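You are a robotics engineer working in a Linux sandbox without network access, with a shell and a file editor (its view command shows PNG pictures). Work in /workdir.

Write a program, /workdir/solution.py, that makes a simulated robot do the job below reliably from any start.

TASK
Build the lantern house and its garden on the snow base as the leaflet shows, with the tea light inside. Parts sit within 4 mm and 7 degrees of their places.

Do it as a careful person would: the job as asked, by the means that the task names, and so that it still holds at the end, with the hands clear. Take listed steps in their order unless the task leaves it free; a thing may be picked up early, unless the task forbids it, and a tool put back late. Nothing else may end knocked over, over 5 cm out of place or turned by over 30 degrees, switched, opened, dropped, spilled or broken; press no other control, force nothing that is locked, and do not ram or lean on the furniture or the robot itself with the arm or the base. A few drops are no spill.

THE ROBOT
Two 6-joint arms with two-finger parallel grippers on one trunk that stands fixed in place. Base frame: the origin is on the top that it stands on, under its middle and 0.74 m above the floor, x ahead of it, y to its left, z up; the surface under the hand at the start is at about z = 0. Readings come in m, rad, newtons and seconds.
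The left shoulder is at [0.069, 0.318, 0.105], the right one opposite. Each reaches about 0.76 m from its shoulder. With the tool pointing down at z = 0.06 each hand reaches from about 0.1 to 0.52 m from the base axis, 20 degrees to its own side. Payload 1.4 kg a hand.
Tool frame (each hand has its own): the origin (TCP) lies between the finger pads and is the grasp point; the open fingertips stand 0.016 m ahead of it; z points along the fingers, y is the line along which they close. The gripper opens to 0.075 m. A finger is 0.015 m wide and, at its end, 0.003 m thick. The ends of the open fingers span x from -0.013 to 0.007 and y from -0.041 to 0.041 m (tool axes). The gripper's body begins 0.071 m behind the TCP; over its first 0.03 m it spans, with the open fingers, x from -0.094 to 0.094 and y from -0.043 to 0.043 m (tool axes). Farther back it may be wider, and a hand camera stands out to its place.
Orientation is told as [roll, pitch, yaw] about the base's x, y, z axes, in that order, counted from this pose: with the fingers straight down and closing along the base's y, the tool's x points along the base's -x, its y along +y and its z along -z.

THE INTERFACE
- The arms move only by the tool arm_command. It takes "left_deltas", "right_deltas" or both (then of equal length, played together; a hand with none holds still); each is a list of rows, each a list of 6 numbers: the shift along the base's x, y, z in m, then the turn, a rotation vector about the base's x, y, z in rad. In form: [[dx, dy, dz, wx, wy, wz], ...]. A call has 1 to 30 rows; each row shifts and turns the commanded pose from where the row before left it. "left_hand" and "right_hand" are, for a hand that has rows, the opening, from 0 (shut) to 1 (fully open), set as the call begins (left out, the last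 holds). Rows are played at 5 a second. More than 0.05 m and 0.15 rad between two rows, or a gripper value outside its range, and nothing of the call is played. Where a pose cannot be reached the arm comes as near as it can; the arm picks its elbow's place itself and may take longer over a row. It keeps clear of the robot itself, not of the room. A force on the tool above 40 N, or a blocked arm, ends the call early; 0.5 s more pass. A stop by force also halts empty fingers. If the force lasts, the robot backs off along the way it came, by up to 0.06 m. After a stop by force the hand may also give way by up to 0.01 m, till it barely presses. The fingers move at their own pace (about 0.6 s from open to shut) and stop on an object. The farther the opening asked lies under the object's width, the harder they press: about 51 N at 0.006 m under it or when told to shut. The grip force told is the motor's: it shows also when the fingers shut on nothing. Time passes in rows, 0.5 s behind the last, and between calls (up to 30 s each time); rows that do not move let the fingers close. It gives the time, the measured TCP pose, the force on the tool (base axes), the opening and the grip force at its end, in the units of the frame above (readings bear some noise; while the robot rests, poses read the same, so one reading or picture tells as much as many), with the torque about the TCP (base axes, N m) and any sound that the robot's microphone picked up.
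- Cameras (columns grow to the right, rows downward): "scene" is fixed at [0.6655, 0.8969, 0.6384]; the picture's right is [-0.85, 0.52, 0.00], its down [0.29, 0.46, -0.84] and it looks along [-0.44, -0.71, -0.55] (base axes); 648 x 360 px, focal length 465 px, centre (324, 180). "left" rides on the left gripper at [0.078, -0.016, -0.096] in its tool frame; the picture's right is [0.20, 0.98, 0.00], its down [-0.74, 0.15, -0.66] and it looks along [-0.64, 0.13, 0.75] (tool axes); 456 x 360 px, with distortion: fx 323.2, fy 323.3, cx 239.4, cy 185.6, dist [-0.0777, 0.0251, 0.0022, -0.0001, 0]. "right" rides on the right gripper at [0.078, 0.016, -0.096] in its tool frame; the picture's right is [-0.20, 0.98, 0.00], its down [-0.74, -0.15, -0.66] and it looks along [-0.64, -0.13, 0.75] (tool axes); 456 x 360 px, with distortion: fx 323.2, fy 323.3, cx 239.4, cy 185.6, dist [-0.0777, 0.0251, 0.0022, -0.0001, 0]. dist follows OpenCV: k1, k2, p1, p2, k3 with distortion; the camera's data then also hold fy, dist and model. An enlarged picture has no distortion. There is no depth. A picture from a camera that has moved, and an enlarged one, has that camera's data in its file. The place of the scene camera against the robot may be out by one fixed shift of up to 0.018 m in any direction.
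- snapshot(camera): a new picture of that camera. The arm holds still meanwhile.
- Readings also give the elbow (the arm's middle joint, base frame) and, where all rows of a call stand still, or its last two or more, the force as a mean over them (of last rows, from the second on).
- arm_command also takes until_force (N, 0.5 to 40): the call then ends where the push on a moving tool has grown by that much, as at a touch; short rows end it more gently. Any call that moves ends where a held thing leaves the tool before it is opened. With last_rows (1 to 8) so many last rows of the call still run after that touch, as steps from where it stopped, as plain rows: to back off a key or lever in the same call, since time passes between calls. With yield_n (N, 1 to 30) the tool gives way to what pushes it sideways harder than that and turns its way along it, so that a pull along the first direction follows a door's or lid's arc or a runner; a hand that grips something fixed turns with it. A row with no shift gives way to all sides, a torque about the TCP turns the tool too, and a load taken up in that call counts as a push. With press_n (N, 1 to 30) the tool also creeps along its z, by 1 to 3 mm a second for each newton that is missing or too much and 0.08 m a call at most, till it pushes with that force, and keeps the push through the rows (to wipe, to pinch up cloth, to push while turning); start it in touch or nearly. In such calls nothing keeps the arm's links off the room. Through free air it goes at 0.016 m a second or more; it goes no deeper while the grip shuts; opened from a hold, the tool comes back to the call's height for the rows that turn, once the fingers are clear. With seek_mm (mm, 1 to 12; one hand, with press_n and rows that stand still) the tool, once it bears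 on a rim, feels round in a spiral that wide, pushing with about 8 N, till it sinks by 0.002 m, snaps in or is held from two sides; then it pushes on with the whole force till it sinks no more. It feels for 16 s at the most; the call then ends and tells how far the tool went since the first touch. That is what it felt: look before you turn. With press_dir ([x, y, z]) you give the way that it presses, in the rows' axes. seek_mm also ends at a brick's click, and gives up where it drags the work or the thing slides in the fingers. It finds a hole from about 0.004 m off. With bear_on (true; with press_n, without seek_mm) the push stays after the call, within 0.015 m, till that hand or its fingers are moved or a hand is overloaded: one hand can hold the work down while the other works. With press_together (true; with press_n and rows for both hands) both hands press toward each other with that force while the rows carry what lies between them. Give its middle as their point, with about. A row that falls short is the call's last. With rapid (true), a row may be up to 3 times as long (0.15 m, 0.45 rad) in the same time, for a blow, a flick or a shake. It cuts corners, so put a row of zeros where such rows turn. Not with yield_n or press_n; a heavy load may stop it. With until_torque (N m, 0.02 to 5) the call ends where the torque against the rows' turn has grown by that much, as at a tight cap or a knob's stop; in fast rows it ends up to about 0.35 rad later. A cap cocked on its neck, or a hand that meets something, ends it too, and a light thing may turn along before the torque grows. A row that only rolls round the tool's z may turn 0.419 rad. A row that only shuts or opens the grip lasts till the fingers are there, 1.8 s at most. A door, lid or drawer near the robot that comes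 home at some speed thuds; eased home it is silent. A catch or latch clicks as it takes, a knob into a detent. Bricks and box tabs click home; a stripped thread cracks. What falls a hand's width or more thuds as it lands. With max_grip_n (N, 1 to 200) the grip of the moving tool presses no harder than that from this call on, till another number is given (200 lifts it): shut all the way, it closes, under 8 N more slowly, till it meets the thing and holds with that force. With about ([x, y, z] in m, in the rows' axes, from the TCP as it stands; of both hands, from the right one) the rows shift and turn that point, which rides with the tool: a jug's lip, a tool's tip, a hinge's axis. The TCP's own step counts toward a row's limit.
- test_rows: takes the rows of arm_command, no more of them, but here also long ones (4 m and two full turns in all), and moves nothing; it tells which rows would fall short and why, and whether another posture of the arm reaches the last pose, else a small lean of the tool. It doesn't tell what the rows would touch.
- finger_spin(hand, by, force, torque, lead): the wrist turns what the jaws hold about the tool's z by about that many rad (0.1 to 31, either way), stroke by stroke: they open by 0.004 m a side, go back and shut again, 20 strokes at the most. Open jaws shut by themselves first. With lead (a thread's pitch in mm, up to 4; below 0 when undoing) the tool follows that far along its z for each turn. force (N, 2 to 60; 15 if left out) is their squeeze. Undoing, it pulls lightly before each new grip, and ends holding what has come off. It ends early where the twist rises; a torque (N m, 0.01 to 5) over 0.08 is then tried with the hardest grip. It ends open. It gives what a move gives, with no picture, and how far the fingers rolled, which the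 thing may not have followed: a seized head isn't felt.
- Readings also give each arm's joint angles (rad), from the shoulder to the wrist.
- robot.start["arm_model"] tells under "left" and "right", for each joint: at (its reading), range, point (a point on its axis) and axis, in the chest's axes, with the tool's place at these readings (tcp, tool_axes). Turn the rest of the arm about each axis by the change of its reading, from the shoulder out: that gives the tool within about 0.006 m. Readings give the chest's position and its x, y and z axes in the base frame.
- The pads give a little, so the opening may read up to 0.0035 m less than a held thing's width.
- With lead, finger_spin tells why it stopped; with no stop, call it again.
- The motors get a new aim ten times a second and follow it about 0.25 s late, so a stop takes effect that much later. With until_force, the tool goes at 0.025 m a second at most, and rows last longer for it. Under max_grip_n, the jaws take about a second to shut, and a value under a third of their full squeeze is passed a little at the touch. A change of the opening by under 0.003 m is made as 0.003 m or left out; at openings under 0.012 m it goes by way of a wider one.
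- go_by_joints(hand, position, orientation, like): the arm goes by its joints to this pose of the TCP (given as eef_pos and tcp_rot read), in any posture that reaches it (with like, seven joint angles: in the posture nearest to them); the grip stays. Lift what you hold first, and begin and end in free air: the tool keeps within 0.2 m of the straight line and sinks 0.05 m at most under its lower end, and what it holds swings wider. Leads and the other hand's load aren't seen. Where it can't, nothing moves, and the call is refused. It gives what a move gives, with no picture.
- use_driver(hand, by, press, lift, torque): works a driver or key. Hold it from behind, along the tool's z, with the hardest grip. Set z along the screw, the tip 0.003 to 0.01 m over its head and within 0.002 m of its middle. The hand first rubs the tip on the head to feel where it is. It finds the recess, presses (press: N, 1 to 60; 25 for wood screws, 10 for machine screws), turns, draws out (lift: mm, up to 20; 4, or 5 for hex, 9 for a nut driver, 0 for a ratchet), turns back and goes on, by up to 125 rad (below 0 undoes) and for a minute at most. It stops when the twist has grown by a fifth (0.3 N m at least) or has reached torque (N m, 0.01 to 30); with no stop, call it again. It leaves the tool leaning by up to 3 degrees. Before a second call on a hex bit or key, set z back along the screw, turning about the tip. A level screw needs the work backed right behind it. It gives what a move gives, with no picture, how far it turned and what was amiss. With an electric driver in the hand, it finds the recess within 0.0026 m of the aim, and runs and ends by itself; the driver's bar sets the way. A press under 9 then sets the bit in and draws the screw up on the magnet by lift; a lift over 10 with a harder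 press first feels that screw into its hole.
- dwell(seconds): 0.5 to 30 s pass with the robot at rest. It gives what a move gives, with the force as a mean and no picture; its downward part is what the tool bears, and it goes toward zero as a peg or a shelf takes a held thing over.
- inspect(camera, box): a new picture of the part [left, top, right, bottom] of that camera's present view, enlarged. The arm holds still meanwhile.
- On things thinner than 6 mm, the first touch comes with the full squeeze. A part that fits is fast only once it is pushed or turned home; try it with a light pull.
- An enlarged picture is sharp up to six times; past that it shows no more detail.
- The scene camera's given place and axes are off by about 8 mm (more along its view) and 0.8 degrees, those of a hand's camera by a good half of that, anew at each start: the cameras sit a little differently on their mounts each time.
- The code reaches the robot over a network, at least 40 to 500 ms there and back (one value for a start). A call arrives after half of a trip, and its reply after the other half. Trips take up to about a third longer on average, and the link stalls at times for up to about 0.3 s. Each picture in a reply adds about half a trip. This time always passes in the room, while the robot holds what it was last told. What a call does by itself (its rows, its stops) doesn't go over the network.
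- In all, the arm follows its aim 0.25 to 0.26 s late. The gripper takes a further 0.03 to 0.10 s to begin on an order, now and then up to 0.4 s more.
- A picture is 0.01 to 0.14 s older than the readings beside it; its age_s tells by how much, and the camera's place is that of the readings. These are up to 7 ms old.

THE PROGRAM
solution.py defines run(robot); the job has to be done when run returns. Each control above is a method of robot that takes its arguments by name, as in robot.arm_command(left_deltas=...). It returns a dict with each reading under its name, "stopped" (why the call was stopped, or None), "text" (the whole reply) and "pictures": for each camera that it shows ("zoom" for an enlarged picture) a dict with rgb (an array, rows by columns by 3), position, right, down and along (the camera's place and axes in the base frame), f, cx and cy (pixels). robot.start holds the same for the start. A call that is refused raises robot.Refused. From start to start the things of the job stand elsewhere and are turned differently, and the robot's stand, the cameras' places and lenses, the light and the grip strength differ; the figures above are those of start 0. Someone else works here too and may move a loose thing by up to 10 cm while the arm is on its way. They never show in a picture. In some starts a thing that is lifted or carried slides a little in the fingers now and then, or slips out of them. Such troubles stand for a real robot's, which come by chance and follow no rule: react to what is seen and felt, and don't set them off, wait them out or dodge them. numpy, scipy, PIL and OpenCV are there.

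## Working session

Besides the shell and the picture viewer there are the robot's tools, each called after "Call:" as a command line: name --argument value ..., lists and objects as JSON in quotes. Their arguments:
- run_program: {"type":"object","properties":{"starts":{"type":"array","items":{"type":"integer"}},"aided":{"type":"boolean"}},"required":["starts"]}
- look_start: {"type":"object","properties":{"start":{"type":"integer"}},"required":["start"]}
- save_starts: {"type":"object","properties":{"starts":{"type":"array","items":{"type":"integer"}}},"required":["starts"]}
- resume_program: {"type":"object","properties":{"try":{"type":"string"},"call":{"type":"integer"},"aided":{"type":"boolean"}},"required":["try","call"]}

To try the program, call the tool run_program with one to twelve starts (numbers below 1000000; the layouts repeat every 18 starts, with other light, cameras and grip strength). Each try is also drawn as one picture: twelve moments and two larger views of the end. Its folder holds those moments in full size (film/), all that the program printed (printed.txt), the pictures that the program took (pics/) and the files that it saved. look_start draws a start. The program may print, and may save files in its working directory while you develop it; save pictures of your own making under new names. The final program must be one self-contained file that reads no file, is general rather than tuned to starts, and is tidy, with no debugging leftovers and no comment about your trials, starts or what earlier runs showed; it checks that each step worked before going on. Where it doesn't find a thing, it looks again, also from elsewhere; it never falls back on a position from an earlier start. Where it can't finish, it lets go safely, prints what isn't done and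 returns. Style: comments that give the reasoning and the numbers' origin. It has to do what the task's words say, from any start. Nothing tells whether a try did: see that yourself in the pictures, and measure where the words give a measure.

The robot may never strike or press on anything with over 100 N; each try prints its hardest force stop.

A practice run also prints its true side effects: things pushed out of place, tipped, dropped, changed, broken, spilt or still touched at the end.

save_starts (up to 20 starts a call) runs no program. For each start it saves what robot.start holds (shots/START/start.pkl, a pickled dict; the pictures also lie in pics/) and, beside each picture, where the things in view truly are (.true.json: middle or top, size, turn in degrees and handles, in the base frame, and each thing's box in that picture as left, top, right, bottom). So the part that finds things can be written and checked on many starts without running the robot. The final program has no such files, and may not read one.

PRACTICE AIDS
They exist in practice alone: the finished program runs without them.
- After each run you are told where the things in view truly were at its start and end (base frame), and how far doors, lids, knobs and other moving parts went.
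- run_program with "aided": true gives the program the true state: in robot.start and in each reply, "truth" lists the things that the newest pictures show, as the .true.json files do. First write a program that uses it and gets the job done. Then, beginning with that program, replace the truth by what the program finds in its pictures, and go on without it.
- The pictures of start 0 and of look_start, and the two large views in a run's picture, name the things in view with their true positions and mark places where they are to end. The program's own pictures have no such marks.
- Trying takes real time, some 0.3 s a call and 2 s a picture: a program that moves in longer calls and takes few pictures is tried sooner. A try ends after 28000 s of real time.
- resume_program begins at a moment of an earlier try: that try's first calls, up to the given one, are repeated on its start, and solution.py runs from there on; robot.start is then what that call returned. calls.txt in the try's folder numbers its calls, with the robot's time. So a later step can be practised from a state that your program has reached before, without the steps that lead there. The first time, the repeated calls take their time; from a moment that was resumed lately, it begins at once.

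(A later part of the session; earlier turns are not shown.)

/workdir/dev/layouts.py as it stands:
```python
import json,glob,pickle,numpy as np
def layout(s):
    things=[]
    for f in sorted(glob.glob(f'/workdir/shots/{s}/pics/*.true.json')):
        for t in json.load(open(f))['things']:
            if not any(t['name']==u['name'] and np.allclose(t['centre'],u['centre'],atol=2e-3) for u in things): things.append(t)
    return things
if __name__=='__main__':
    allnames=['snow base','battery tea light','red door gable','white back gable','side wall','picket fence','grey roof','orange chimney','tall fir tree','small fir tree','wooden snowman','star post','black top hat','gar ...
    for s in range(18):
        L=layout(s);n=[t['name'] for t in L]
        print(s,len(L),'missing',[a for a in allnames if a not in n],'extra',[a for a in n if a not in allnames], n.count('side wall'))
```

```bash
cd /workdir; for f in runs/037_start*/printed.txt runs/035_start*/printed.txt; do awk -v f=$f '/WIDE/ && !/track . (base|rack|garden)/ {w=w substr($0,10,75) " || "} /^   = foot/ {if(w!="") print substr(f,6,11), w, substr($0,index($0,"true-est"),50); w=""} /mark|plan/ {w=""}' $f; done | sed 's/  */ /g' | cut -c1-220 | head -90
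```

```text
037_start54 r chimney WIDE 0.88 50 [-0.2 4. -0.9] [ 3.9 -0.2 -0.1] || l chimney WIDE 0.58 31 [-1. 0.6 -6.3] [-1.1 2.8 -2.6] || true-est [-1. 1. -0.] tilt 0 2.2
037_start54 l chimney WIDE 0.72 57 [0. 0.1 1.4] [ 1.8 -3.5 -1.3] || true-est [ 1. -0. -0.] tilt 3 4.2
037_start54 r chimney WIDE 0.91 69 [-0. 1.4 -0.1] [ 2.6 0.9 -0.2] || true-est [ 1. -0. 0.] tilt 0 1.0
037_start56 l tall tree WIDE 0.59 71 [1.3 0.9 4.1] [-1.8 -2.1 -0.3] || true-est [-3. 1. -0.] tilt 1 1.0
037_start56 l star WIDE 0.38 12 [0.9 0.2 0.1] [-0.3 -1.2 0.2] || true-est [-0. -1. 0.] tilt 4 4.0
037_start56 l star WIDE 0.52 16 [0.3 0.5 0.5] [-0.8 -1.3 0.2] || true-est [ 0. -2. -0.] tilt 0 0.3
037_start58 r tea light WIDE 0.74 75 [ 2.8 2.2 -0.5] [-0.7 1.3 6.5] || l tea light WIDE 0.88 79 [ 0.1 -0.6 -6.5] [-2. -0.3 -2.1] || r tea light WIDE 0.85 67 [-2.4 -0.4 6.8] [-1.1 0.5 -0. ] || true-est [0. 0. 0.] tilt 2 1
037_start58 l roof WIDE 0.87 238 [-8.9 -0.2 1.1] [-0.8 5.2 0.6] || true-est [ 0. 1. -0.] tilt 4 4.5
037_start58 l roof WIDE 0.9 239 [-6.4 0.1 -0.2] [-0.3 4.6 -0.6] || true-est [ 1. -0. -0.] tilt 5 4.8
037_start58 l roof WIDE 0.9 237 [-7.3 -1.4 0. ] [-0.6 5.9 0. ] || true-est [ 1. -1. -1.] tilt 5 4.9
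037_start58 r roof WIDE 0.68 86 [-5.9 0.2 -2.8] [-1.7 -8. 0.4] || true-est [ 7. -4. -6.] tilt 5 3.4
037_start58 l roof WIDE 0.86 195 [-9. -7. -7.6] [ 0.6 7.5 -9.8] || true-est [ 4. -8. -8.] tilt 8 2.9
037_start58 l roof WIDE 0.93 172 [-22.5 0.9 -5.4] [0.9 4.8 2.2] || r roof WIDE 0.6 103 [-2.9 0.4 4.2] [-1.7 -2.1 0.6] || true-est [ 2. -2. -7.] tilt 6 1.2
037_start58 r roof WIDE 0.76 89 [-5.5 1. 6.2] [-1. -4.6 -0. ] || true-est [ 0. -1. -7.] tilt 2 7.7
037_start58 r roof WIDE 0.75 94 [-2.8 -2.2 1.1] [ 2. -4.2 0.8] || true-est [ 1. -1. -9.] tilt 3 5.5
037_start58 r roof WIDE 0.59 84 [-11.9 1.7 9.8] [4.8 4.2 1.8] || true-est [ -4. -2. -13.] tilt 3 1.7
037_start58 r roof WIDE 0.78 76 [ 8.9 -2.1 2.2] [-3.2 -2.4 -2. ] || true-est [ 0. -1. -3.] tilt 4 7.6
037_start58 r roof WIDE 0.72 84 [-6.8 0.7 9.9] [-2.2 -4.5 0.1] || true-est [-1. -2. -7.] tilt 1 6.3
037_start58 r roof WIDE 0.73 124 [-4.1 -1.9 2.9] [ 0.5 -2.6 -0.1] || true-est [ 3. -3. -5.] tilt 7 1.8
037_start58 l roof WIDE 0.89 178 [-12.1 -1.2 -8.2] [-0.8 4.3 -1.8] || true-est [ 1. -4. -7.] tilt 4 1.2
037_start58 r roof WIDE 0.66 62 [-0.6 0.6 2.3] [-1.2 0.8 -0.9] || true-est [ 1. -4. -3.] tilt 2 1.2
037_start60 l tea light WIDE 0.78 59 [ 0.4 0.4 -0. ] [ 0.1 -2.2 -0. ] || true-est [ 0. -0. 0.] tilt 2 1.9
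037_start60 l tall tree WIDE 0.59 60 [-10. 2. 4.] [ -2.7 -19.8 -2.7] || true-est [1. 1. 8.] tilt 1 20.2
037_start60 r tall tree WIDE 0.85 163 [ 3.1 -17.4 12.2] [-20.1 -3.3 -0.4] || true-est [-3. -0. -2.] tilt 20 10.4
037_start60 l tall tree WIDE 0.59 56 [-2.8 1.2 0.6] [ -3.5 -12. -3. ] || true-est [-3. -0. -0.] tilt 3 2.3
037_start60 r small tree WIDE 0.47 77 [-16. -2.2 27.5] [ 3.1 10. 4.4] || true-est [ 1. -8. 6.] tilt 1 5.5
037_start60 r small tree WIDE 0.5 77 [-1.1 -0.2 7. ] [-0.5 -4.1 0.6] || true-est [ 11. -14. 13.] tilt 4 3.7
037_start60 l small tree WIDE 0.22 31 [-6.3 -6.4 -3.6] [ 0.2 -2.6 -0.1] || r small tree WIDE 0.46 74 [7.6 1.1 4.2] [ 3.3 -0.9 -2.6] || true-est [ 7. -11. 21.] tilt 1 4.0
037_start60 l small tree WIDE 0.41 43 [ -7.5 -1.2 -16.6] [24.5 42.1 0.1] || r small tree WIDE 0.47 78 [-11.7 -1.7 6.5] [-1.3 -0.1 4.6] || true-est [ 16. -19. 24.] tilt 3 3.0
037_start60 l small tree WIDE 0.31 42 [-17. -8.7 -7.5] [-4.3 1. 0. ] || r small tree WIDE 0.47 73 [-3. 0.2 5.7] [ 0.8 -0.4 -0.8] || true-est [ 19. -22. 28.] tilt 1 0.8
037_start60 l small tree WIDE 0.31 36 [ -7.7 -15.3 5.1] [ -9.2 -11.4 -0. ] || r small tree WIDE 0.54 60 [-1.3 0.4 8.6] [ 2.1 -4.9 -1.7] || true-est [ 25. -28. 33.] tilt 2 5.1
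037_start60 l small tree WIDE 0.14 17 [-4. -0.1 -5.4] [ 2.5 -16.4 0. ] || true-est [ 23. -24. 39.] tilt 7 1.1
037_start60 l small tree WIDE 0.06 7 [ 1. -8.5 8.3] [ 8.3 -1.6 -0.1] || r small tree WIDE 0.46 71 [-1.5 0.3 -3.3] [-0.8 4.4 -0.4] || true-est [ 21. -21. 35.] tilt 7 4.6
037_start60 l small tree WIDE 0.17 21 [-2.2 -9.3 5.6] [12.2 -2.2 -0. ] || true-est [ 22. -23. 33.] tilt 4 4.7
037_start60 l small tree WIDE 0.17 22 [ -0.9 -10.7 7.5] [ 8.5 -8. -0.1] || r small tree WIDE 0.5 74 [ 6.4 -0.2 7.8] [-0.4 -5.7 0.6] || true-est [ 26. -27. 33.] tilt 4 5.5
037_start63 l tea light WIDE 0.73 61 [ 3.4 -1.3 -1.6] [ 0. -1. -0.1] || true-est [ 0. -0. 0.] tilt 1 0.7
037_start63 r chimney WIDE 0.73 55 [ 1.1 -0.5 0.7] [-0.6 -3.7 0.4] || true-est [ 1. -0. -0.] tilt 1 1.3
037_start63 r tall tree WIDE 0.35 35 [-5.2 -0.9 4.9] [ 0.3 -6.5 -0.1] || true-est [-1. 1. 3.] tilt 1 1.4
037_start63 r tall tree WIDE 0.29 36 [-3.6 -0.7 7.6] [ 2.2 -0.6 1.3] || true-est [-1. 2. 2.] tilt 0 0.1
037_start63 r star WIDE 0.7 71 [ 0.6 -0.2 2.6] [ 0.3 -5.5 -0.1] || true-est [ 0. 1. -1.] tilt 1 0.4
037_start63 r snowman WIDE 0.64 93 [ 0.3 -0.9 -2.9] [ 0.1 -0. 0.7] || true-est [-1. -2. 1.] tilt 0 0.4
037_start63 r hat WIDE 0.78 31 [-1.7 -0.1 0.2] [-0.5 5.1 0.1] || true-est [-0. -2. 1.] tilt 0 1.6
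037_start65 l star WIDE 0.64 37 [-0.1 0.1 0.7] [-0.8 -1.1 -0.6] || true-est [-0. 0. -0.] tilt 0 0.5
037_start65 l star WIDE 0.55 39 [-0.1 0.1 0.7] [ 0.1 -1. -0.6] || true-est [-1. 1. -1.] tilt 1 0.8
037_start65 l star WIDE 0.55 53 [ 3.3 4.4 -4.9] [ 2.8 -2. -0.6] || true-est [ 2. -2. 2.] tilt 1 3.0
037_start65 l star WIDE 0.44 35 [ 1.4 1. -2.3] [ 2.6 -1.8 1.5] || true-est [0. 1. 1.] tilt 2 2.8
037_start65 l snowman WIDE 0.7 71 [-2.8 0.6 4.7] [-0.4 -2.5 -0.7] || true-est [-1. -1. 0.] tilt 3 3.1
037_start65 l snowman WIDE 0.67 67 [-2.6 0.2 2.5] [-0.1 -1.1 0.4] || true-est [-0. -1. 1.] tilt 4 2.3
037_start65 l snowman WIDE 0.68 63 [-2.4 0.3 2.6] [-0.3 -0.4 0.1] || true-est [-1. -0. 0.] tilt 3 0.5
037_start65 r snowman WIDE 0.72 94 [-5.3 -6.2 1.7] [-6.2 5.3 0.2] || l snowman WIDE 0.59 44 [1.5 0.1 0.8] [ 0. -8.8 -0.3] || true-est [-0. -0. 0.] tilt 9 8.8
037_start65 r hat WIDE 0.69 51 [-0.8 2.7 -0.7] [-2.1 -1.1 -0. ] || true-est [-0. -0. 1.] tilt 1 1.0
037_start70 l roof WIDE 0.62 163 [-3.8 4.9 -0.5] [-3.6 -0.3 -3.6] || true-est [ 1. -2. -1.] tilt 4 4.0
037_start70 l roof WIDE 0.77 202 [ 1.7 -1.4 -1.4] [-2.2 0.3 0.2] || true-est [ 2. -4. -1.] tilt 2 1.4
037_start70 l roof WIDE 0.67 115 [-1.5 -0.6 2.1] [-0.3 -2.2 0.6] || true-est [ 1. 2. -2.] tilt 0 1.7
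037_start70 r roof WIDE 0.81 176 [ 2. 4.5 -3.5] [0.7 0.1 5.5] || true-est [ 1. 4. -4.] tilt 0 2.6
037_start70 r roof WIDE 0.86 189 [-0.6 -2.4 -6.7] [ 0.2 1.8 -6.2] || true-est [ 0. -1. -4.] tilt 2 0.8
035_start38 l star WIDE 0.91 72 [-4. 1.7 -1.7] [0.3 2.1 0.1] || true-est [-0. 2. -1.] tilt 5 4.8
035_start38 r hat WIDE 0.59 33 [-0.1 1.3 -0.8] [-8. 2.7 0. ] || true-est [-0. 0. -0.] tilt 0 3.1
035_start41 r small tree WIDE 0.46 63 [-2. -0.8 4. ] [1.3 2.4 1.4] || true-est [-1. 4. -4.] tilt 101 104.3
035_start41 r small tree WIDE 0.53 70 [4.5 0.1 1.1] [-0.2 7.1 -0. ] || true-est [-1. 9. 2.] tilt 99 108.9
035_start41 r small tree WIDE 0.48 69 [ 2.5 0.2 -0. ] [-1.7 -0.3 -3. ] || true-est [-2. 10. 3.] tilt 92 101.4
035_start45 l red gable WIDE 0.96 173 [11.6 0.8 -0.4] [-2.5 -6.9 3.2] || true-est [-0. -0. -1.] tilt 2 2.0
035_start45 r star WIDE 0.67 96 [-5.8 2. -1.3] [ -0.2 3.1 -10.1] || true-est [ 1. 3. -1.] tilt 2 0.7
035_start45 l snowman WIDE 0.74 114 [1. 0.1 1.5] [-0.4 -4.2 0.4] || true-est [3. 1. 1.] tilt 105 105.8
035_start45 l snowman WIDE 0.89 141 [-10.3 -6.4 -11.5] [ 0.3 -1.3 -5.1] || true-est [ 3. -1. 0.] tilt 100 100.8
035_start47 l red gable WIDE 0.64 128 [-6.8 6.1 -0.1] [4. 2. 4.2] || true-est [-0. -1. 0.] tilt 1 0.7
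035_start47 r roof WIDE 0.89 230 [-6.8 -4.1 0.2] [-4.2 4.1 -0.4] || true-est [ 0. -1. 0.] tilt 5 4.2
035_start47 r roof WIDE 0.88 225 [-6. -3.9 0.1] [-4.5 4.1 -0.1] || true-est [ 0. -1. 1.] tilt 5 4.3
035_start47 l snowman WIDE 0.8 131 [ 2.8 2.3 -7.7] [ 0.5 -1.6 -0. ] || true-est [-1. -0. -1.] tilt 102 103.5
035_start47 l snowman WIDE 0.74 130 [ -0.7 1. -10. ] [ 1. -2.6 -0.3] || true-est [0. 3. 0.] tilt 102 104.8
035_start47 l snowman WIDE 0.6 91 [-0.6 -0.1 0.3] [-0.1 2.9 -0.5] || true-est [0. 1. 2.] tilt 99 99.5
035_start49 l tall tree WIDE 0.7 110 [1.1 1.8 1.4] [-0.4 -0.2 1.6] || true-est [1. 2. 1.] tilt 1 0.6
035_start49 l small tree WIDE 0.76 104 [ 0.2 -0.4 1.6] [-2.4 -0.8 -0.2] || true-est [1. 0. 0.] tilt 0 0.4
035_start49 l star WIDE 0.62 86 [ 1.4 1.3 -2.2] [-0.1 -3.3 -1.2] || true-est [2. 1. 3.] tilt 3 3.0
035_start51 l left wall WIDE 0.71 164 [-2.7 -0.9 0.6] [ 0.4 -0.6 0.1] || true-est [ 0. 0. -0.] tilt 2 1.4
035_start51 l roof WIDE 0.47 65 [ 1.2 -1.4 -1.3] [ 1.8 -0.1 0.9] || true-est [-2. 14. -5.] tilt 4 0.9
035_start51 l roof WIDE 0.84 179 [4.6 0.5 3.1] [-0.5 0.5 1.8] || true-est [ 0. 9. -2.] tilt 0 0.7
035_start51 l chimney WIDE 0.8 70 [ 2. -1.4 -1. ] [-3.9 -1.6 -0.2] || true-est [ 0. -0. 0.] tilt 1 1.2
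```

```bash
cd /workdir; grep -n "mark roof" -A50 runs/037_start58/printed.txt | cut -c1-130 | sed 's/  */ /g'; grep -n "mark roof" -A42 runs/037_start70/printed.txt | cut -c1-130| sed 's/  */ /g'
```

```text
204:# mark roof 203 160
205- plan right 2.2 0 -20 
206- track r roof 0.93 302 [-1. 0.4 -3.2] [-0.1 0.4 -0. ]
207- plan right 2.2 0 -20 
208- track r roof 0.93 227 [-1.2 0.5 -1.5] [-0.3 0.1 0.1]
209- grip [ 0.2 -0.3 -0.9 -0.1 -0.1 0.1] gap 17.7 18.0
210- watch 200 0.0 0.92 0.39 [ 0.11 0.94 -0.33] 0.41
211- track r base 0.49 43 [-2.8 0.9 -0.2] [-0. -0.1 0.4]
212- track l base 0.86 431 [ 2.1 0.4 -0.9] [ 0.3 0.2 -0.5]
213- track l roof 0.91 235 [-4.9 2. 3.5] [-0.2 -0.8 0. ]
214- track r roof 0.83 180 [0. 0. 0.5] [ 0.1 -0.1 0.1]
215- fused [-3.8 0.3 3.7 0.1 -0.6 0.1] [-1.3 1.7 0.3 -0.2 -0.1 0. ] 3.3
216- = foot [-1.6 -1.7 30.9] true-est [-1. 1. 1.] tilt 0 0.1
217-# mark over roof 217 166
218- track r base 0.77 69 [ 0.8 -1.1 -1.7] [-0.3 0.2 -0.2]
219- track l base 0.92 349 [ 1.1 -0.1 -0.3] [-0. 0.2 -0. ]
220- track l roof 0.87 239 [-0.9 0.8 -0.4] [-0.3 -0.4 0.1]
221- track r roof 0.83 182 [-1.5 -0.1 1.9] [ 0. 0.5 -0.1]
222- fused [-1.7 0.1 0.8 -0.1 -0.7 -0. ] [-0.7 0.8 0. -0.2 -0.1 0.1] 1.9
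223- = foot [-1.2 -0.5 7.6] true-est [ 0. 0. -0.] tilt 0 0.2
224- dab [0. 0. 0.] [4. 0.5 3.3] [ 0.2 -1. 6.5]
225- track r base 0.79 58 [-0.9 0.2 -0.2] [-0. 0.1 -0.1]
226- track l base 0.74 300 [ 0.2 0.3 -0.1] [-0.1 0.1 -0.1]
227- track l roof WIDE 0.87 238 [-8.9 -0.2 1.1] [-0.8 5.2 0.6]
228- track r roof 0.79 172 [-1.9 -0.1 0.3] [ 0.3 6. -0.6]
229- fused [-1.8 0.1 0.9 -0.1 -0.7 -0. ] [-0.7 0.6 0. -0.1 -0.1 0.1] 1.9
230- = foot [-3.2 -0.3 5. ] true-est [ 0. 1. -0.] tilt 4 4.5
231- WATCH 229 red gable (array([ 0.278, -0.06 , 0.07 ]), 0) -> [ 0.281 -0.06 0.07 ] 3 -88.0
232- track r base 0.82 46 [-1.4 1.2 0.4] [0.1 0.1 0.1]
233- track l base 0.77 299 [ 0.7 -0. 0.2] [ 0. -0. -0.]
234- track l roof 0.73 193 [-5.1 -0.6 0.3] [-0.1 2.7 1.4]
235- track r roof 0.81 171 [-1.6 -0.1 0.4] [-0.2 4.1 0.1]
236- fused [-1. 0. 0.5 0.2 -1. 0.4] [-0. -0.7 -0.2 -0.4 -0.5 1.1] 1.7
237- = foot [-2. -1. 5.4] true-est [-0. 1. -1.] tilt 3 3.5
238- dab [0. 0. 0.] [ 4.1 -0.8 3.6] [ 0. -1.1 8.6]
239- track r base 0.73 35 [-0.7 -0. -0.2] [0.1 0.1 0.2]
240- track l base 0.8 334 [-0.1 -0.3 0. ] [ 0.1 -0.1 0. ]
241- track l roof 0.8 213 [-9.1 -0.1 0.2] [ 1.5 5.8 -0. ]
242- track r roof 0.78 162 [-2. 0.1 0.2] [0.2 6.6 0. ]
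243- fused [-1.7 0.3 0.2 0.4 -1.1 0.3] [-0.4 -0.2 -0.5 1.3 0.3 -0.4] 2.4
244- = foot [-4. -0.6 4.7] true-est [ 0. 0. -0.] tilt 5 4.8
245- track r base 0.56 18 [0.5 0.2 0.1] [ 0.1 0.1 -0. ]
246- track l base 0.89 340 [-0. 0.4 0. ] [ 0. -0. 0.1]
247- track l roof WIDE 0.9 239 [-6.4 0.1 -0.2] [-0.3 4.6 -0.6]
248- track r roof 0.81 166 [-1.8 0.3 0.1] [0.1 5.3 0.2]
249- fused [-0.8 0.2 -0.7 -0.1 -0.6 -0.2] [ 0.1 -0.3 -0.2 -0.2 -0.1 -0.1] 1.0
250- = foot [-4.5 0.5 4.9] true-est [ 1. -0. -0.] tilt 5 4.8
251- dab [0. 0. 0.] [2.9 0.8 4. ] [ 0.3 -3.1 7.5]
252- track r base 0.5 27 [-2.4 1.8 -1. ] [-0.3 -0.3 0. ]
253- track l base 0.88 345 [-0.1 0.4 0.1] [ 0. -0. 0.]
254- track l roof WIDE 0.9 237 [-7.3 -1.4 0. ] [-0.6 5.9 0. ]
206:# mark roof 203 163
207- plan left 2.7 0 -20 
208- track l roof 0.94 294 [ 0.2 5. -4. ] [ 0.1 0.3 -0.1]
209- plan left 2.9 0 -30 
210- track l roof 0.89 229 [-1.2 -0.5 0.7] [ 0.4 0.1 -0.2]
211- grip [ 1.2 0.2 1. -0.1 -0.1 -0.1] gap 17.7 18.0
212- watch 111 0.2 0.95 0.33 [-0.28 -0.92 -0.27] 0.25
213- track l base WIDE 0.31 34 [-4.5 1. 0.3] [ 0.2 -0.2 -0.5]
214- track r base 0.66 306 [-1.7 0.5 -0.3] [-0. 0.1 0.5]
215- track r roof 0.82 186 [-1.8 -1.1 0.5] [-0.2 -0.2 0.2]
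216- track l roof 0.83 175 [0.6 0. 1.6] [-0.2 0. -0. ]
217- fused [-2.1 -0.1 1.6 -0. -0.2 0. ] [ 0.1 -1.2 0.5 -0.3 -0.1 0.1] 1.3
218- = foot [-5.2 2.8 28.2] true-est [ 0. -2. 0.] tilt 0 0.2
219-# mark over roof 220 170
220- WATCH 225 red gable (array([0.273, 0.045, 0.07 ]), 0) -> [0.276 0.045 0.07 ] 3 -90.0
221- track l base 0.79 27 [-2.7 1.5 -0.3] [ 0.1 0.1 -0.1]
222- track r base 0.68 195 [1.5 0.5 0.3] [-0.1 0.3 0.4]
223- track r roof 0.9 207 [-3.3 -0. 0.4] [-0. -0.2 -0.5]
224- track l roof 0.82 173 [-0.4 0.1 0.7] [-0. 0.4 -0.1]
225- fused [-2.8 -0.7 1.6 -0.1 -0.4 -0.2] [-0.7 0.7 -0.8 0.1 -0.2 -0.4] 2.4
226- = foot [ 1.6 -1. 8. ] true-est [-0. 1. -1.] tilt 1 0.4
227- dab [0. 0. 0.] [ 5.7 -2.1 4.1] [0.7 1.1 6.8]
228- track l base 0.59 22 [-2.3 -1.7 0.2] [ 0.3 -0.2 0.1]
229- track r base 0.61 169 [ 0.3 0.4 -0.3] [-0.1 0.2 0.1]
230- track r roof 0.88 196 [-7.4 1. 0.6] [ 0.6 4.9 -0.7]
231- track l roof 0.83 174 [-1.8 0.1 0.4] [-0.3 5.7 0.4]
232- fused [-1.4 0.2 0.4 0. -0.5 -0.1] [-0. -0.1 0.1 -0. -0.2 -0.4] 0.9
233- = foot [-1.5 -1.2 4.8] true-est [ 1. 1. -0.] tilt 4 3.6
234- WATCH 231 left wall (array([0.315, 0.088, 0.047]), 0) -> [0.317 0.087 0.049] 3 0.0
235- WATCH 231 right wall (array([0.315, 0.003, 0.047]), 0) -> [0.317 0.002 0.049] 3 0.0
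236- track l base 0.59 16 [-1.5 1.6 -0.8] [-0. -0.1 -0.4]
237- track r base 0.8 234 [ 0.4 0.4 -0. ] [ 0. 0. -0.3]
238- track r roof 0.89 196 [-3. -0.6 -0. ] [-0. 2.2 -0.2]
239- track l roof 0.82 171 [-0.9 0. 0.2] [ 0.1 3.1 -0.1]
240- fused [ 0.3 -0.4 -0.2 0.1 -0.6 0.1] [ 0. -0.2 0.1 -0. -0.2 -0.3] 0.9
241- = foot [-1.9 -1.3 6.1] true-est [ 2. 1. -1.] tilt 2 2.1
242- dab [0. 0. 0.] [ 5.3 -1.7 3.6] [0.1 0.7 6.5]
243- track l base 0.54 22 [-2.1 -2.4 -0.1] [ 0.2 -0.1 0.7]
244- track r base 0.69 191 [ 0.4 -0. 0.1] [-0.1 0.1 0.2]
245- track r roof 0.88 196 [-7.3 0.2 0.7] [ 0.1 5.5 -0.7]
246- track l roof 0.78 159 [-2. 0.2 0.2] [0.1 6.6 0.1]
247- fused [-0.1 0.1 0.2 0.1 -0.8 0. ] [ 0. -0.1 0.1 0. -0.3 -0.4] 1.1
248- = foot [-1.8 -1.6 4.9] true-est [ 1. 1. -0.] tilt 4 4.2
```

```bash
cd /workdir; for f in runs/03[0157]_start*/printed.txt; do awk -v f=$f '/# mark roof/ {on=1; s=substr(f,6,11); n=0} /# mark chimney/ {if(on)print s; on=0} on && /= foot/ && n<2 {s=s " F" substr($0,10,index($0,"tilt")-10) ; n++} on && / dab / && n==2 {s=s " D" substr($0,18,22); n++} on && /TRUE/ {s=s " T" substr($0,8,14)} END {if(on)print s}' $f; done | sed 's/  */ /g; s/true-est//g' | cut -c1-200
```

```text
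030_start25 F [ 2.1 1.5 30. ]  [-0. -0. 0.] F [-0.5 0.3 3.2]  [-1. 0. -0.] D [-0.3 -0.1 1.5] [-0. T[-0. -1. 1.] 
031_start39 F [-2.7 1. 27.8]  [-0. -1. 1.] F [ 0.3 -2.4 4.9]  [-0. 0. -0.] D [ 0.5 -0.1 1. ] [0.7 T[0. 1. 0.] foo
035_start36 F [ 1.2 2.7 28. ]  [0. 1. 0.] F [-1. 0.2 4.6]  [-0. 0. -0.] D [ 1. -0.3 0.9] [0.8 T[-0. 2. 1.] 
035_start38 F [-0.5 -5. 29.1]  [ 0. -0. 0.] F [ 1.2 -0.7 4.4]  [-0. 0. 0.] D [0.8 0.9 1.2] [-0.1 T[-0. 0. 1.] 
035_start41 F [-0.3 -1.2 31.5]  [-2. 2. -2.] F [-3.5 0.5 5.1]  [-0. -0. -0.] D [9.6 0.6 4. ] [-1.7 - T[-0. 3. 1.] 
035_start45 F [-5.2 -2.9 29.6]  [0. 1. 1.] F [ 1.3 -0.3 4.4]  [-1. -0. 0.] D [ 1.1 -0.2 0.3] [-0. T[0. 0. 1.] foo
035_start47 F [-2.1 1.8 27.5]  [-0. -2. 1.] F [-2. 0. 6.6]  [ 1. -1. -0.] D [ 5.6 -1.4 3.1] [0.2 T[ 0. -1. 0.] 
035_start49 F [-1. -0.1 28.9]  [ 0. -0. -0.] F [-2.8 0.1 5.8]  [ 1. -1. -0.] D [5.7 1. 3.3] [-0.3 - T[ 0. -2. 0.] 
035_start51 F [-3.7 0.4 29.6]  [-0. -1. 1.] F [ 0.3 -1.1 7.7]  [-0. 1. -0.] D [ 4.1 -1. 3.4] [-0. T[0. 1. 1.] foo
037_start54 F [ 1.9 4.3 26.8]  [ 0. -0. -0.] F [-0.1 -1. 4.2]  [ 0. -0. 0.] D [ 0.4 -0.1 0.8] [-0. T[-0. 2. 1.] 
037_start56 F [-1.6 -1. 24.6]  [ 0. 0. -0.] F [0.2 0.4 3.8]  [ 0. -0. -0.] D [0.1 1.3 0.5] [0.3 0. T[-0. 0. 1.] 
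037_start58 F [-1.6 -1.7 30.9]  [-1. 1. 1.] F [-1.2 -0.5 7.6]  [ 0. 0. -0.] D [4. 0.5 3.3] [ 0.2 -
037_start60 F [-2.5 2.6 27.8]  [-0. -1. -0.] F [-0.4 1.1 3.3]  [ 0. -1. 0.] D [0.2 0.5 0.6] [ 0. - T[-0. -1. 1.] 
037_start63 F [-4.6 -3.4 31.4]  [-0. 1. 2.] F [-0.3 1.1 4.6]  [ 1. -0. -0.] D [1.7 0.9 2.1] [-1.3 - T[0. 1. 1.] foo
037_start65 F [-1.9 0.6 28.2]  [-0. -2. 0.] F [-0.4 0.2 6.3]  [ 1. -1. 0.] D [ 5.9 -0.6 2.5] [1. T[0. 1. 1.] foo
037_start67 F [-5.2 -2.1 29.1]  [ 1. -1. 0.] F [0.2 0.4 3.4]  [ 1. -1. 0.] D [0.3 0.1 1. ] [1.1 1. T[-0. 0. 1.] 
037_start70 F [-5.2 2.8 28.2]  [ 0. -2. 0.] F [ 1.6 -1. 8. ]  [-0. 1. -1.] D [ 5.7 -2.1 4.1] [0.7
```

```bash
cd /workdir; awk '/# mark snowman/{on=1} /# mark fence/{on=0} on' runs/037_start65/printed.txt | grep -vE "track . base|fused" | cut -c1-110 | sed 's/  */ /g' | head -100; grep -h "^find" runs/03[57]_start*/printed.txt | awk '{n=$2; i=3; if ($3 ~ /[a-z]/) {n=n $3; i=4}; a[n]=a[n] " " $(i+1)} END {for (k in a) print k, a[k]}' | cut -c1-200
```

```text
# mark snowman 425 246
 track l snowman 0.82 162 [ 0.6 -1.7 -0.2] [-0.2 0.2 -0.3]
 face 12 -48 0.0
 track l snowman 0.82 116 [ 0. 1.4 -1.4] [ 0. -0. -0.7]
 face 86 -171 1.1
 track r snowman 0.84 151 [-1.1 3.5 -1. ] [ 0.2 -0.2 0.8]
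 face 0 -170 5.7
 plan right 2.9 0 100 RELAY
 track r snowman 0.75 147 [ 0.6 -0.4 -0.9] [ 0.2 -0.2 0. ]
 plan right 3.2 0 100 RELAY
 track r snowman 0.84 159 [-0.3 0. -0.1] [-0. 0.1 -0.3]
 grip [ 0.8 -0.3 0.3 -0.2 0.1 -0.2] gap 33.7 36.0
 track r snowman 0.76 115 [-0.1 0. -0.6] [-0.1 0.3 0.1]
 meet 496 235 [0.33 0.02 0.21] [0.32 0.49]
 plan left 2.7 1 20 PASS True
 track r snowman 0.82 124 [-0.2 -0.1 0.3] [0. 0.3 0.1]
 watch 143 1.0 1.0 0.3 [-0.12 0.6 -0.79] 0.49
 track l snowman 0.77 128 [ 3.1 -0.9 5.1] [-0.9 -0.1 -0.2]
 track l snowman 0.73 91 [-1.1 -0. -0.8] [ 0.2 0.1 -0.2]
 grip [-0. -0.6 0.8 0.2 -0.3 0.4] gap 24.4 26.0
 watch 200 0.9 0.85 0.52 [-0.73 0.15 -0.67] 0.09
 track r snowman 0.78 117 [ 1.7 0.4 -0.9] [-1.2 -0.7 0.1]
 track l snowman 0.63 68 [ 0.1 -0.1 1.5] [-0.8 0.2 -0.1]
 = foot [ 0.8 1.9 18.1] true-est [-1. -0. -0.] tilt 2 1.6
# mark over snowman 463 258
 track r snowman 0.77 107 [ 1. 1. -0.8] [-0.6 0.2 0. ]
 track l snowman 0.64 69 [-0.5 0.2 0.3] [-0.2 0.1 -0. ]
 = foot [-1.4 -0.8 3. ] true-est [-0. -1. -0.] tilt 0 0.3
 dab [-0. -0.1 0. ] [-2.2 2.3 -0.3] [ 0.3 -0.5 0.8]
 dab [-0. 0. -0.2] [-1. 0.1 -0.4] [ 0.7 -1.6 1.7]
 dab [ 0.5 -0.3 -0.2] [ 0.1 0.9 -0.2] [ 0.3 -0.1 1.6]
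 track r snowman 0.8 111 [-1.2 -0.8 -0.4] [-2.6 2.4 0.1]
 track l snowman WIDE 0.7 71 [-2.8 0.6 4.7] [-0.4 -2.5 -0.7]
 = foot [-1.3 -3. 3.6] true-est [-1. -1. 0.] tilt 3 3.1
 dab [ 0. 0.3 -0.3] [ 0.1 0.2 -0.4] [ 0.7 -0.1 1.8]
 dab [-0.3 0.7 -0.3] [-0.9 0.6 -0.4] [ 0. -0.7 2.3]
 dab [ 1.1 0.1 -0.3] [ 1.1 0.9 -0.7] [ 0. -0.1 -0.3]
 track r snowman 0.75 92 [-1.1 0.3 0.5] [-2.4 2.4 -0. ]
 track l snowman WIDE 0.67 67 [-2.6 0.2 2.5] [-0.1 -1.1 0.4]
 = foot [-0. -2.7 3.8] true-est [-0. -1. 1.] tilt 4 2.3
 dab [-0. 0.3 -0.7] [-0.1 -0.1 -1. ] [0.2 0.1 0.6]
 dab [ 0.1 0.9 -0.7] [ 0.4 1. -1.5] [ 0.4 -0.6 -0.1]
 dab [-1.1 0.6 -0.7] [-1.7 0.8 -0.9] [-0.4 0.2 0.6]
 track r snowman 0.73 77 [0.6 1.5 0.6] [0.1 0. 0. ]
 track l snowman WIDE 0.68 63 [-2.4 0.3 2.6] [-0.3 -0.4 0.1]
 = foot [-3. -0.3 3.5] true-est [-1. -0. 0.] tilt 3 0.5
 dab [ 1. -0. -0.1] [ 1.5 0.8 -0.5] [-0.6 0.4 0.9]
 dab [ 0.4 -0.5 -0.1] [-0.3 0. -0.5] [ 0. -0.1 2.6]
 dab [ 1.5 -0.4 -0.1] [ 2.6 -0.2 -0.2] [-0.1 0.3 0.1]
 track r snowman 0.69 72 [-0.4 0.9 -0. ] [-0.4 1.1 -0. ]
 track l snowman 0.65 56 [ 1.5 -0.2 1.5] [-0. -6.7 -0.1]
 = foot [ 0.3 -6.8 5.3] true-est [-0. -0. -0.] tilt 7 5.2
 dab [ 0. -0.2 0.9] [-0.7 1. 0.5] [-0.7 -0.1 1.7]
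 dab [ 0.2 -0.7 0.9] [-0.9 0.3 0.4] [-1.4 1.4 -0.4]
 dab [ 0.7 -0.6 0.9] [-0.3 0.2 0.1] [ 0.8 -0.8 1. ]
 track r snowman 0.73 52 [-0.3 0.1 -0.6] [-0. 0.7 0. ]
 track l snowman 0.63 58 [ 1.9 -0.2 1.7] [-0.2 -6.5 -0.1]
 = foot [-0.7 -5.8 5.3] true-est [-0. 0. -1.] tilt 7 5.5
 dab [0. 0.1 1.5] [-0.4 0. 0.8] [ 0. -1.5 1.4]
 dab [ 0.4 -0.9 1.5] [-0.2 -0.6 0.7] [ 0.3 -1.5 1.9]
 dab [0.8 0.4 1.4] [-0.1 1.4 0.6] [ 0.9 -0.1 0.3]
 track r snowman 0.43 20 [-0. -0.5 -1.1] [ 0.3 -0.4 -0. ]
 track l snowman 0.6 52 [ 1.1 -0.3 1.4] [-0.2 -4.1 -0.1]
 = foot [-1.3 -3.4 4.1] true-est [-0. -1. 1.] tilt 4 4.5
 dab [-0.1 0.3 1.3] [-2. 0.3 -0.3] [1.1 0.4 0.6]
 on [-1.9 4.8 -0.5] [-0.3 1. 1.7]
 dab [0.2 0.2 1.3] [-1.6 0.1 -0.3] [ 0. 2.2 -0.3]
 on [ 0.1 4.5 -1.1] [0. 1.5 1.7]
the snowman does not go into its place; trying again
 watch 116 0.83 0.5 0.43 [-0.02 0.68 -0.73] 0.5
 track r snowman WIDE 0.72 94 [-5.3 -6.2 1.7] [-6.2 5.3 0.2]
 track l snowman WIDE 0.59 44 [1.5 0.1 0.8] [ 0. -8.8 -0.3]
 = foot [-0.5 -9.8 21.4] true-est [-0. -0. 0.] tilt 9 8.8
 track r snowman 0.77 102 [-0.1 -0.4 0.4] [ 0. -0. 0.]
 track l snowman 0.57 43 [-0.2 -0.1 0.6] [-0.1 -0.1 -0.1]
 = foot [-2.3 0.1 18.4] true-est [-0. -1. -0.] tilt 1 0.9
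# mark over snowman 524 275
 track r snowman 0.76 104 [ 0.1 -0.5 0.1] [-0.7 -0.2 -0. ]
 track l snowman 0.55 42 [-0.1 0.1 0.4] [ 0. -0.1 -0.1]
 = foot [-0.7 -1. 3.3] true-est [-0. -1. 1.] tilt 0 0.5
 dab [0. 0. 0.] [-2.8 1.7 -0.2] [ 0.5 -0.6 1.3]
 dab [ 0. 0.1 -0.2] [-1.2 1.1 -0.2] [ 0.2 -0.2 0.6]
 dab [ 0.2 -0.2 -0.1] [-1.3 1.1 -0.2] [0.3 1. 1.4]
 track r snowman 0.76 102 [-0.8 -1.6 0.4] [-1.5 0.9 0. ]
 track l snowman 0.61 46 [ 0.2 0.3 -0. ] [ 0.1 -1.3 0.1]
 = foot [-1. -2.8 3.4] true-est [-0. -0. 1.] tilt 2 2.0
 dab [ 0.2 0.3 -0.2] [-0.8 1.3 -0.3] [ 1.1 -0.9 1.4]
 dab [ 0.5 0.1 -0.2] [-0.3 0.1 -0.2] [ 0.5 -1.1 1.6]
 dab [ 1.2 -0. -0.2] [ 1.1 0.6 -0.4] [ 0.6 -2.4 1.3]
 track r snowman 0.77 103 [-1.4 -2.6 0.5] [-2.3 1.6 0. ]
 track l snowman 0.54 45 [0.3 0.2 0. ] [ 0. -2.4 0. ]
 = foot [-0.5 -3. 3.6] true-est [ 0. -0. 0.] tilt 3 3.2
 dab [ 0.1 0.3 -0.1] [-1.3 1. -0.1] [ 0.7 -0.6 1.9]
 dab [ 0.3 0.2 -0.1] [ 0.2 0.3 -1.1] [0.7 0.7 0.9]
 dab [ 1.3 0.1 -0.1] [-0.1 0.5 -0.1] [ 0.9 -0.4 -0.2]
 track r snowman 0.78 104 [-1.3 -2.5 0.6] [-2. 1.4 -0. ]
 track l snowman 0.52 46 [0.4 0.2 0.2] [-0.1 -2.5 0. ]
 = foot [ 0.5 -3.6 3.5] true-est [-0. -0. 1.] tilt 3 3.0
 dab [0.1 0.2 0.1] [ 0.4 0.5 -0.5] [ 0.7 -0.3 -0.1]
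 dab [-0.5 0.1 0.1] [-0.5 0.8 0. ] [ 0.7 -0.5 1.6]
snowman  0.25 0.2 0.03 0.02 0.03 0.03 0.03 0.03 0.04 0.04 0.04 0.03 0.04 0.03 0.03 0.03 0.02 0.05 0.22 0.3 0.01 0.32 0.24 0.23 0.21 0.25 0.21 0.22 0.23 0.25 0.21 0.19 0.24 0.22 0.25
chimney  0.22 0.26 0.3 0.22 0.29 0.32 0.01 0.3 0.29 0.24 0.27 0.29 0.22 0.27 0.32 0.28 0.27 0.25 0.32
gardenblock  0.11 0.18 0.22 0.19 0.24 0.2 0.28 0.26 0.24 0.28 0.23 0.23 0.23 0.21 0.26 0.19 0.22 0.3 0.24
tealight  0.32 0.3 0.42 0.37 0.47 0.43 0.38 0.44 0.52 0.4 0.31 0.32 0.34 0.38 0.41 0.49 0.28 0.26 0.37
smalltree  0.3 0.29 0.29 0.36 0.31 0.33 0.31 0.32 0.32 0.3 0.35 0.29 0.37 0.32 0.28 0.33 0.32 0.33 0.29
hat  0.28 0.41 0.43 0.39 0 0.03 0.06 0.07 0.41 0.38 0.41 0.4 0.41 0.33 0.42 0.4 0.41 0.45 0.43 0.37 0.41 0.02 0.42
talltree  0.29 0.32 0.35 0.31 0.36 0.07 0.37 0.32 0.33 0.35 0.31 0.09 0.01 0.07 0.08 0.08 0.1 0.09 0.0 0.0 0.08 0.08 0.09 0.13 0.08 0.0 0.0 0.07 0.33 0.29 0.32 0.27 0.34 0.3 0.33 0.34 0.32
roof  0.39 0.32 0.37 0.28 0.31 0.42 0.33 0.29 0.45 0.36 0.39 0.39 0.29 0.32 0.39 0.28 0.36 0.54 0.41 0.33 0.41
rack  0.14 0.17 0.2 0.14 0.17 0.2 0.15 0.19 0.19 0.2 0.16 0.19 0.16 0.19 0.17 0.16 0.2 0.17
```

```bash
cd /workdir; cat dev/e10.py dev/x21.py dev/mk.py; grep -n "def repic" -A14 dev/lib.py; grep -n "def overlay\|def grid\|def gam" dev/lib.py; for s in 55 57 59 65 77 83; do echo == $s; grep -E "^# mark|DROP|^find|TRUE|trying|dropped|lies" runs/036_start$s/printed.txt | tail -n +9 | cut -c1-100 | head -24; done
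```

```text
DROP={}
_play=Arm.play
def _dropping(arm,path,rest=1):
    if arm.load and DROP.pop(arm.load.name,None):
        k=max(1,int(len(path)*RANDOM.uniform(0.05,0.6)))
        _play(arm,path[:k],0);print('DROP',arm.load.name,place_of(arm.load.pose).round(3),arm.robot.n)
        arm.set_gap(arm.gap+0.01,2);arm.set_gap(0,4)
        raise Trouble('emulated slip')
    _play(arm,path,rest)
Arm.play=_dropping
GO_ON=True
def body(sc):
    if not sc.base.found: sc.survey()
    rng=np.random.default_rng(int(abs(sc.robot.start['right_eef_pos'][0])*1e4+sc.robot.start['pictures']['left']['rgb'].sum()%1000))
    lying=[t.name for t in sc.parts if tilt_of(t.pose)>1]
    names=lying+list(rng.permutation(['tea light','left wall','red gable','star','tall tree','small tree','snowman','fence'])[:2 if lying else 3])
    for n in dict.fromkeys(names):
        t=sc.things[n]
        if n not in lying: DROP[n]=True
        mark(sc,n)
        try: sc.install(t);sc.robot.judge(sc,t);sc.undone.remove(t)
        except Trouble as e: print('TROUBLE',e);sc.retire()
    print('END')
def run(robot): harness(robot,body)
from mk import *
import io,contextlib
for d in sys.argv[1:]:
    shots,log,P,E=pickle.load(open(f'/workdir/runs/{d}/out.pkl','rb'));M=pickle.load(open(f'/workdir/runs/{d}/marks.pkl','rb'))
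    calls=[i for i,x in enumerate(log,1) if x[0] in('snapshot','inspect')]
    for name in ['left wall','right wall','red gable','white gable','fence','star']:
        if name not in M: continue
        sc=at_mark(d,name);t=sc.things[name];ks=[k for k,c in enumerate(calls[:len(shots)]) if c>M[name]['n'] and any(f[0]==name for f in shots[k][10])][:2]
        if len(ks)<2: continue
        out=[]
        for k,doubts in zip(ks,(LOOSE,JUST_SEEN)):
            x=shots[k];p=repic(x);p.arm=sc.arms[HANDS.index(x[6])]
            f=io.StringIO()
            with contextlib.redirect_stdout(f):
                try: sc.sight(t,p,doubts)
                except Trouble as e: print(e)
        old=p.pose@[f for f in x[10] if f[0]==name][-1][1];g=pose(p=t.grips[0][0][:3,3])
        print(d[-2:],name,calls[k],'new-old',(step_between(np.eye(4),inv(old@g)@t.pose@g)/UNITS).round(1),' | '.join(l.split('[')[0][10:] for l in f.getvalue().splitlines()),round([f for f in x[10] if f[0]==name][-1][2],2))
# restore a Job from a mark, with a robot that only follows commands
from lib import *
exec(open('/workdir/dev/common.py').read())
class Dummy:
    n=0;truth={}
def at_mark(run,label):
    d=pickle.load(open(f'/workdir/runs/{run}/marks.pkl','rb'))[label]
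    return restore(Job,Dummy(),d)
21:def repic(x):
22-    rgb,f,c,d,T,bl=x[:6];p=Picture(dict(rgb=rgb,f=f[0],fy=f[1],cx=c[0],cy=c[1],dist=d),pose(rot(rotvec(T[:3,:3])),T[:3,3]));p.blind=bl.astype(np.float32);return p
8:def overlay(pic,body,T,obs=(),s=2,g=0.7,im=None,col=(255,0,255)):
== 55
find hat 0.22 0.05 [-0.043  0.005  0.014]
find hat 0.16 0.41 [ 0.001 -0.001 -0.002]
# mark tea light 61 110
DROP tea light [ 0.265 -0.387  0.118] 71
emulated slip; trying again
find tea light 0.17 0.45 [0.001 0.037 0.02 ]
# mark over tea light 105 122
  TRUE [-1. -0.  0.] foot 0.013 tilt 0 yaw 13 base [0.281, -0.147] -85.0
# mark snowman 121 126
DROP snowman [ 0.315 -0.463  0.134] 134
emulated slip; trying again
find snowman 0.22 0.02 [-0.038 -0.005  0.035]
find snowman 0.28 0.3 [0.    0.    0.004]
# mark over snowman 178 148
  TRUE [-0.  1. -0.] foot 0.01 tilt 0 yaw 0 base [0.281, -0.147] -85.0
# mark small tree 198 153
DROP small tree [ 0.2   -0.344  0.07 ] 209
emulated slip; trying again
find small tree 0.14 0.09 [-0.048 -0.036 -0.021]
find small tree 0.23 0.3 [-0.004 -0.004  0.001]
# mark over small tree 253 183
  TRUE [-0.  1.  1.] foot 0.01 tilt 0 yaw -159 base [0.281, -0.147] -85.0
== 57
find hat 0.18 0.25 [-0.005 -0.004  0.002]
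find snowman 0.08 0.29 [-0.004 -0.008 -0.003]
# mark star 56 123
DROP star [ 0.431 -0.019  0.163] 66
emulated slip; trying again
find star 0.07 0.15 [0.021 0.119 0.004]
# mark over star 102 136
  TRUE [ 2. -2.  1.] foot 0.009 tilt 4 yaw 1 base [0.3, 0.04] -90.0
# mark fence 116 139
DROP fence [0.247 0.245 0.077] 128
emulated slip; trying again
find fence 0.04 0.01 [ 0.006 -0.015 -0.001]
find fence 0.02 0.0 [ 0.006 -0.017 -0.003]
find fence 0.05 0.08 [-0.    -0.001  0.004]
find fence 0.06 0.12 [ 0.002 -0.001 -0.003]
find fence 0.08 0.01 [-0.035  0.041  0.001]
find fence 0.09 0.11 [-0.001 -0.001 -0.   ]
find fence 0.06 0.01 [ 0.011 -0.033  0.003]
find fence 0.09 0.1 [-0.004 -0.002  0.   ]
find fence 0.08 0.09 [-0.009 -0.002  0.001]
find fence 0.08 0.09 [-0.003 -0.002 -0.001]
find fence 0.07 0.11 [-0.003 -0.005 -0.   ]
find fence 0.07 0.09 [-0.001 -0.003 -0.003]
find fence 0.07 0.11 [-0.001 -0.002 -0.002]
== 59
find hat 0.35 0.42 [-0.     0.002 -0.   ]
# mark small tree 55 103
# mark over small tree 83 115
  TRUE [ 0. -0.  0.] foot 0.01 tilt 1 yaw 164 base [0.332, 0.175] -136.0
# mark tea light 97 119
DROP tea light [0.317 0.257 0.132] 108
emulated slip; trying again
find tea light 0.4 0.01 [0.045 0.009 0.02 ]
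find tea light 0.06 0.0 [0.049 0.008 0.02 ]
find tea light 0.05 0.04 [-0.007 -0.046 -0.   ]
find tea light 0.02 0 False
find tea light 0.02 0.02 [ 0.009 -0.057  0.002]
find tea light 0.04 0.04 [-0.046  0.017  0.02 ]
find tea light 0.03 0.04 [-0.021 -0.005  0.019]
find tea light 0.04 0.02 [ 0.028  0.025 -0.003]
find tea light 0.03 0.03 [ 0.012  0.012 -0.002]
find tea light 0.03 0.02 [-0.013 -0.028 -0.   ]
the tea light is nowhere to be seen; trying again
find tea light 0.03 0.15 [-0.019 -0.037 -0.015]
there is no hold on the tea light; trying again
there is no hold on the tea light; trying again
there is no hold on the tea light; trying again
there is no hold on the tea light; trying again
there is no hold on the tea light; trying again
== 65
find hat 0.31 0.38 [-0.     0.001  0.001]
# mark snowman 58 97
# mark over snowman 95 110
the snowman does not go into its place; trying again
# mark over snowman 143 120
== 77
find hat 0.22 0.34 [-0.003  0.002 -0.001]
# mark small tree 58 105
# mark over small tree 87 117
  TRUE [ 0. -0.  1.] foot 0.01 tilt 0 yaw 60 base [0.332, 0.175] -136.0
# mark tall tree 102 123
DROP tall tree [0.302 0.014 0.098] 113
emulated slip; trying again
find tall tree 0.34 0.32 [-0.001  0.     0.001]
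# mark over tall tree 152 148
  TRUE [-0. -0. -0.] foot 0.01 tilt 0 yaw 116 base [0.332, 0.175] -136.0
# mark left wall 168 153
DROP left wall [0.425 0.468 0.09 ] 179
emulated slip; trying again
find left wall 0.15 0.14 [ 0.007  0.004 -0.   ]
# mark over left wall 199 168
the left arm stopped: stopped in row 26 (left hand): the force on the tool passed its limit at 46 N 
the left wall cannot be set down as it is held; trying again
the left wall cannot be set down as it is held; trying again
the left wall cannot be set down as it is held; trying again
the left wall cannot be set down as it is held; trying again
the left wall cannot be set down as it is held; trying again
the left wall cannot be set down as it is held; trying again
the left wall cannot be set down as it is held; trying again
the left wall cannot be set down as it is held; trying again
== 83
find hat 0.4 0.32 [-0.001  0.004 -0.014]
# mark snowman 55 99
# mark over snowman 95 115
  TRUE [0. 0. 0.] foot 0.01 tilt 0 yaw 0 base [0.3, 0.341] -38.0
# mark red gable 112 120
DROP red gable [0.49  0.369 0.136] 126
emulated slip; trying again
find red gable 0.06 0.01 [-0.07  -0.04   0.002]
find red gable 0.07 0.0 [-0.043  0.039  0.   ]
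find red gable 0.03 0.02 [-0.046  0.06   0.002]
the red gable is nowhere to be seen; trying again
find red gable 0.04 0.01 [ 0.083 -0.04   0.002]
the red gable is nowhere to be seen; trying again
find red gable 0.03 0.01 [-0.073  0.014 -0.001]
the red gable is nowhere to be seen; trying again
find red gable 0.04 0.04 [0.036 0.009 0.001]
```

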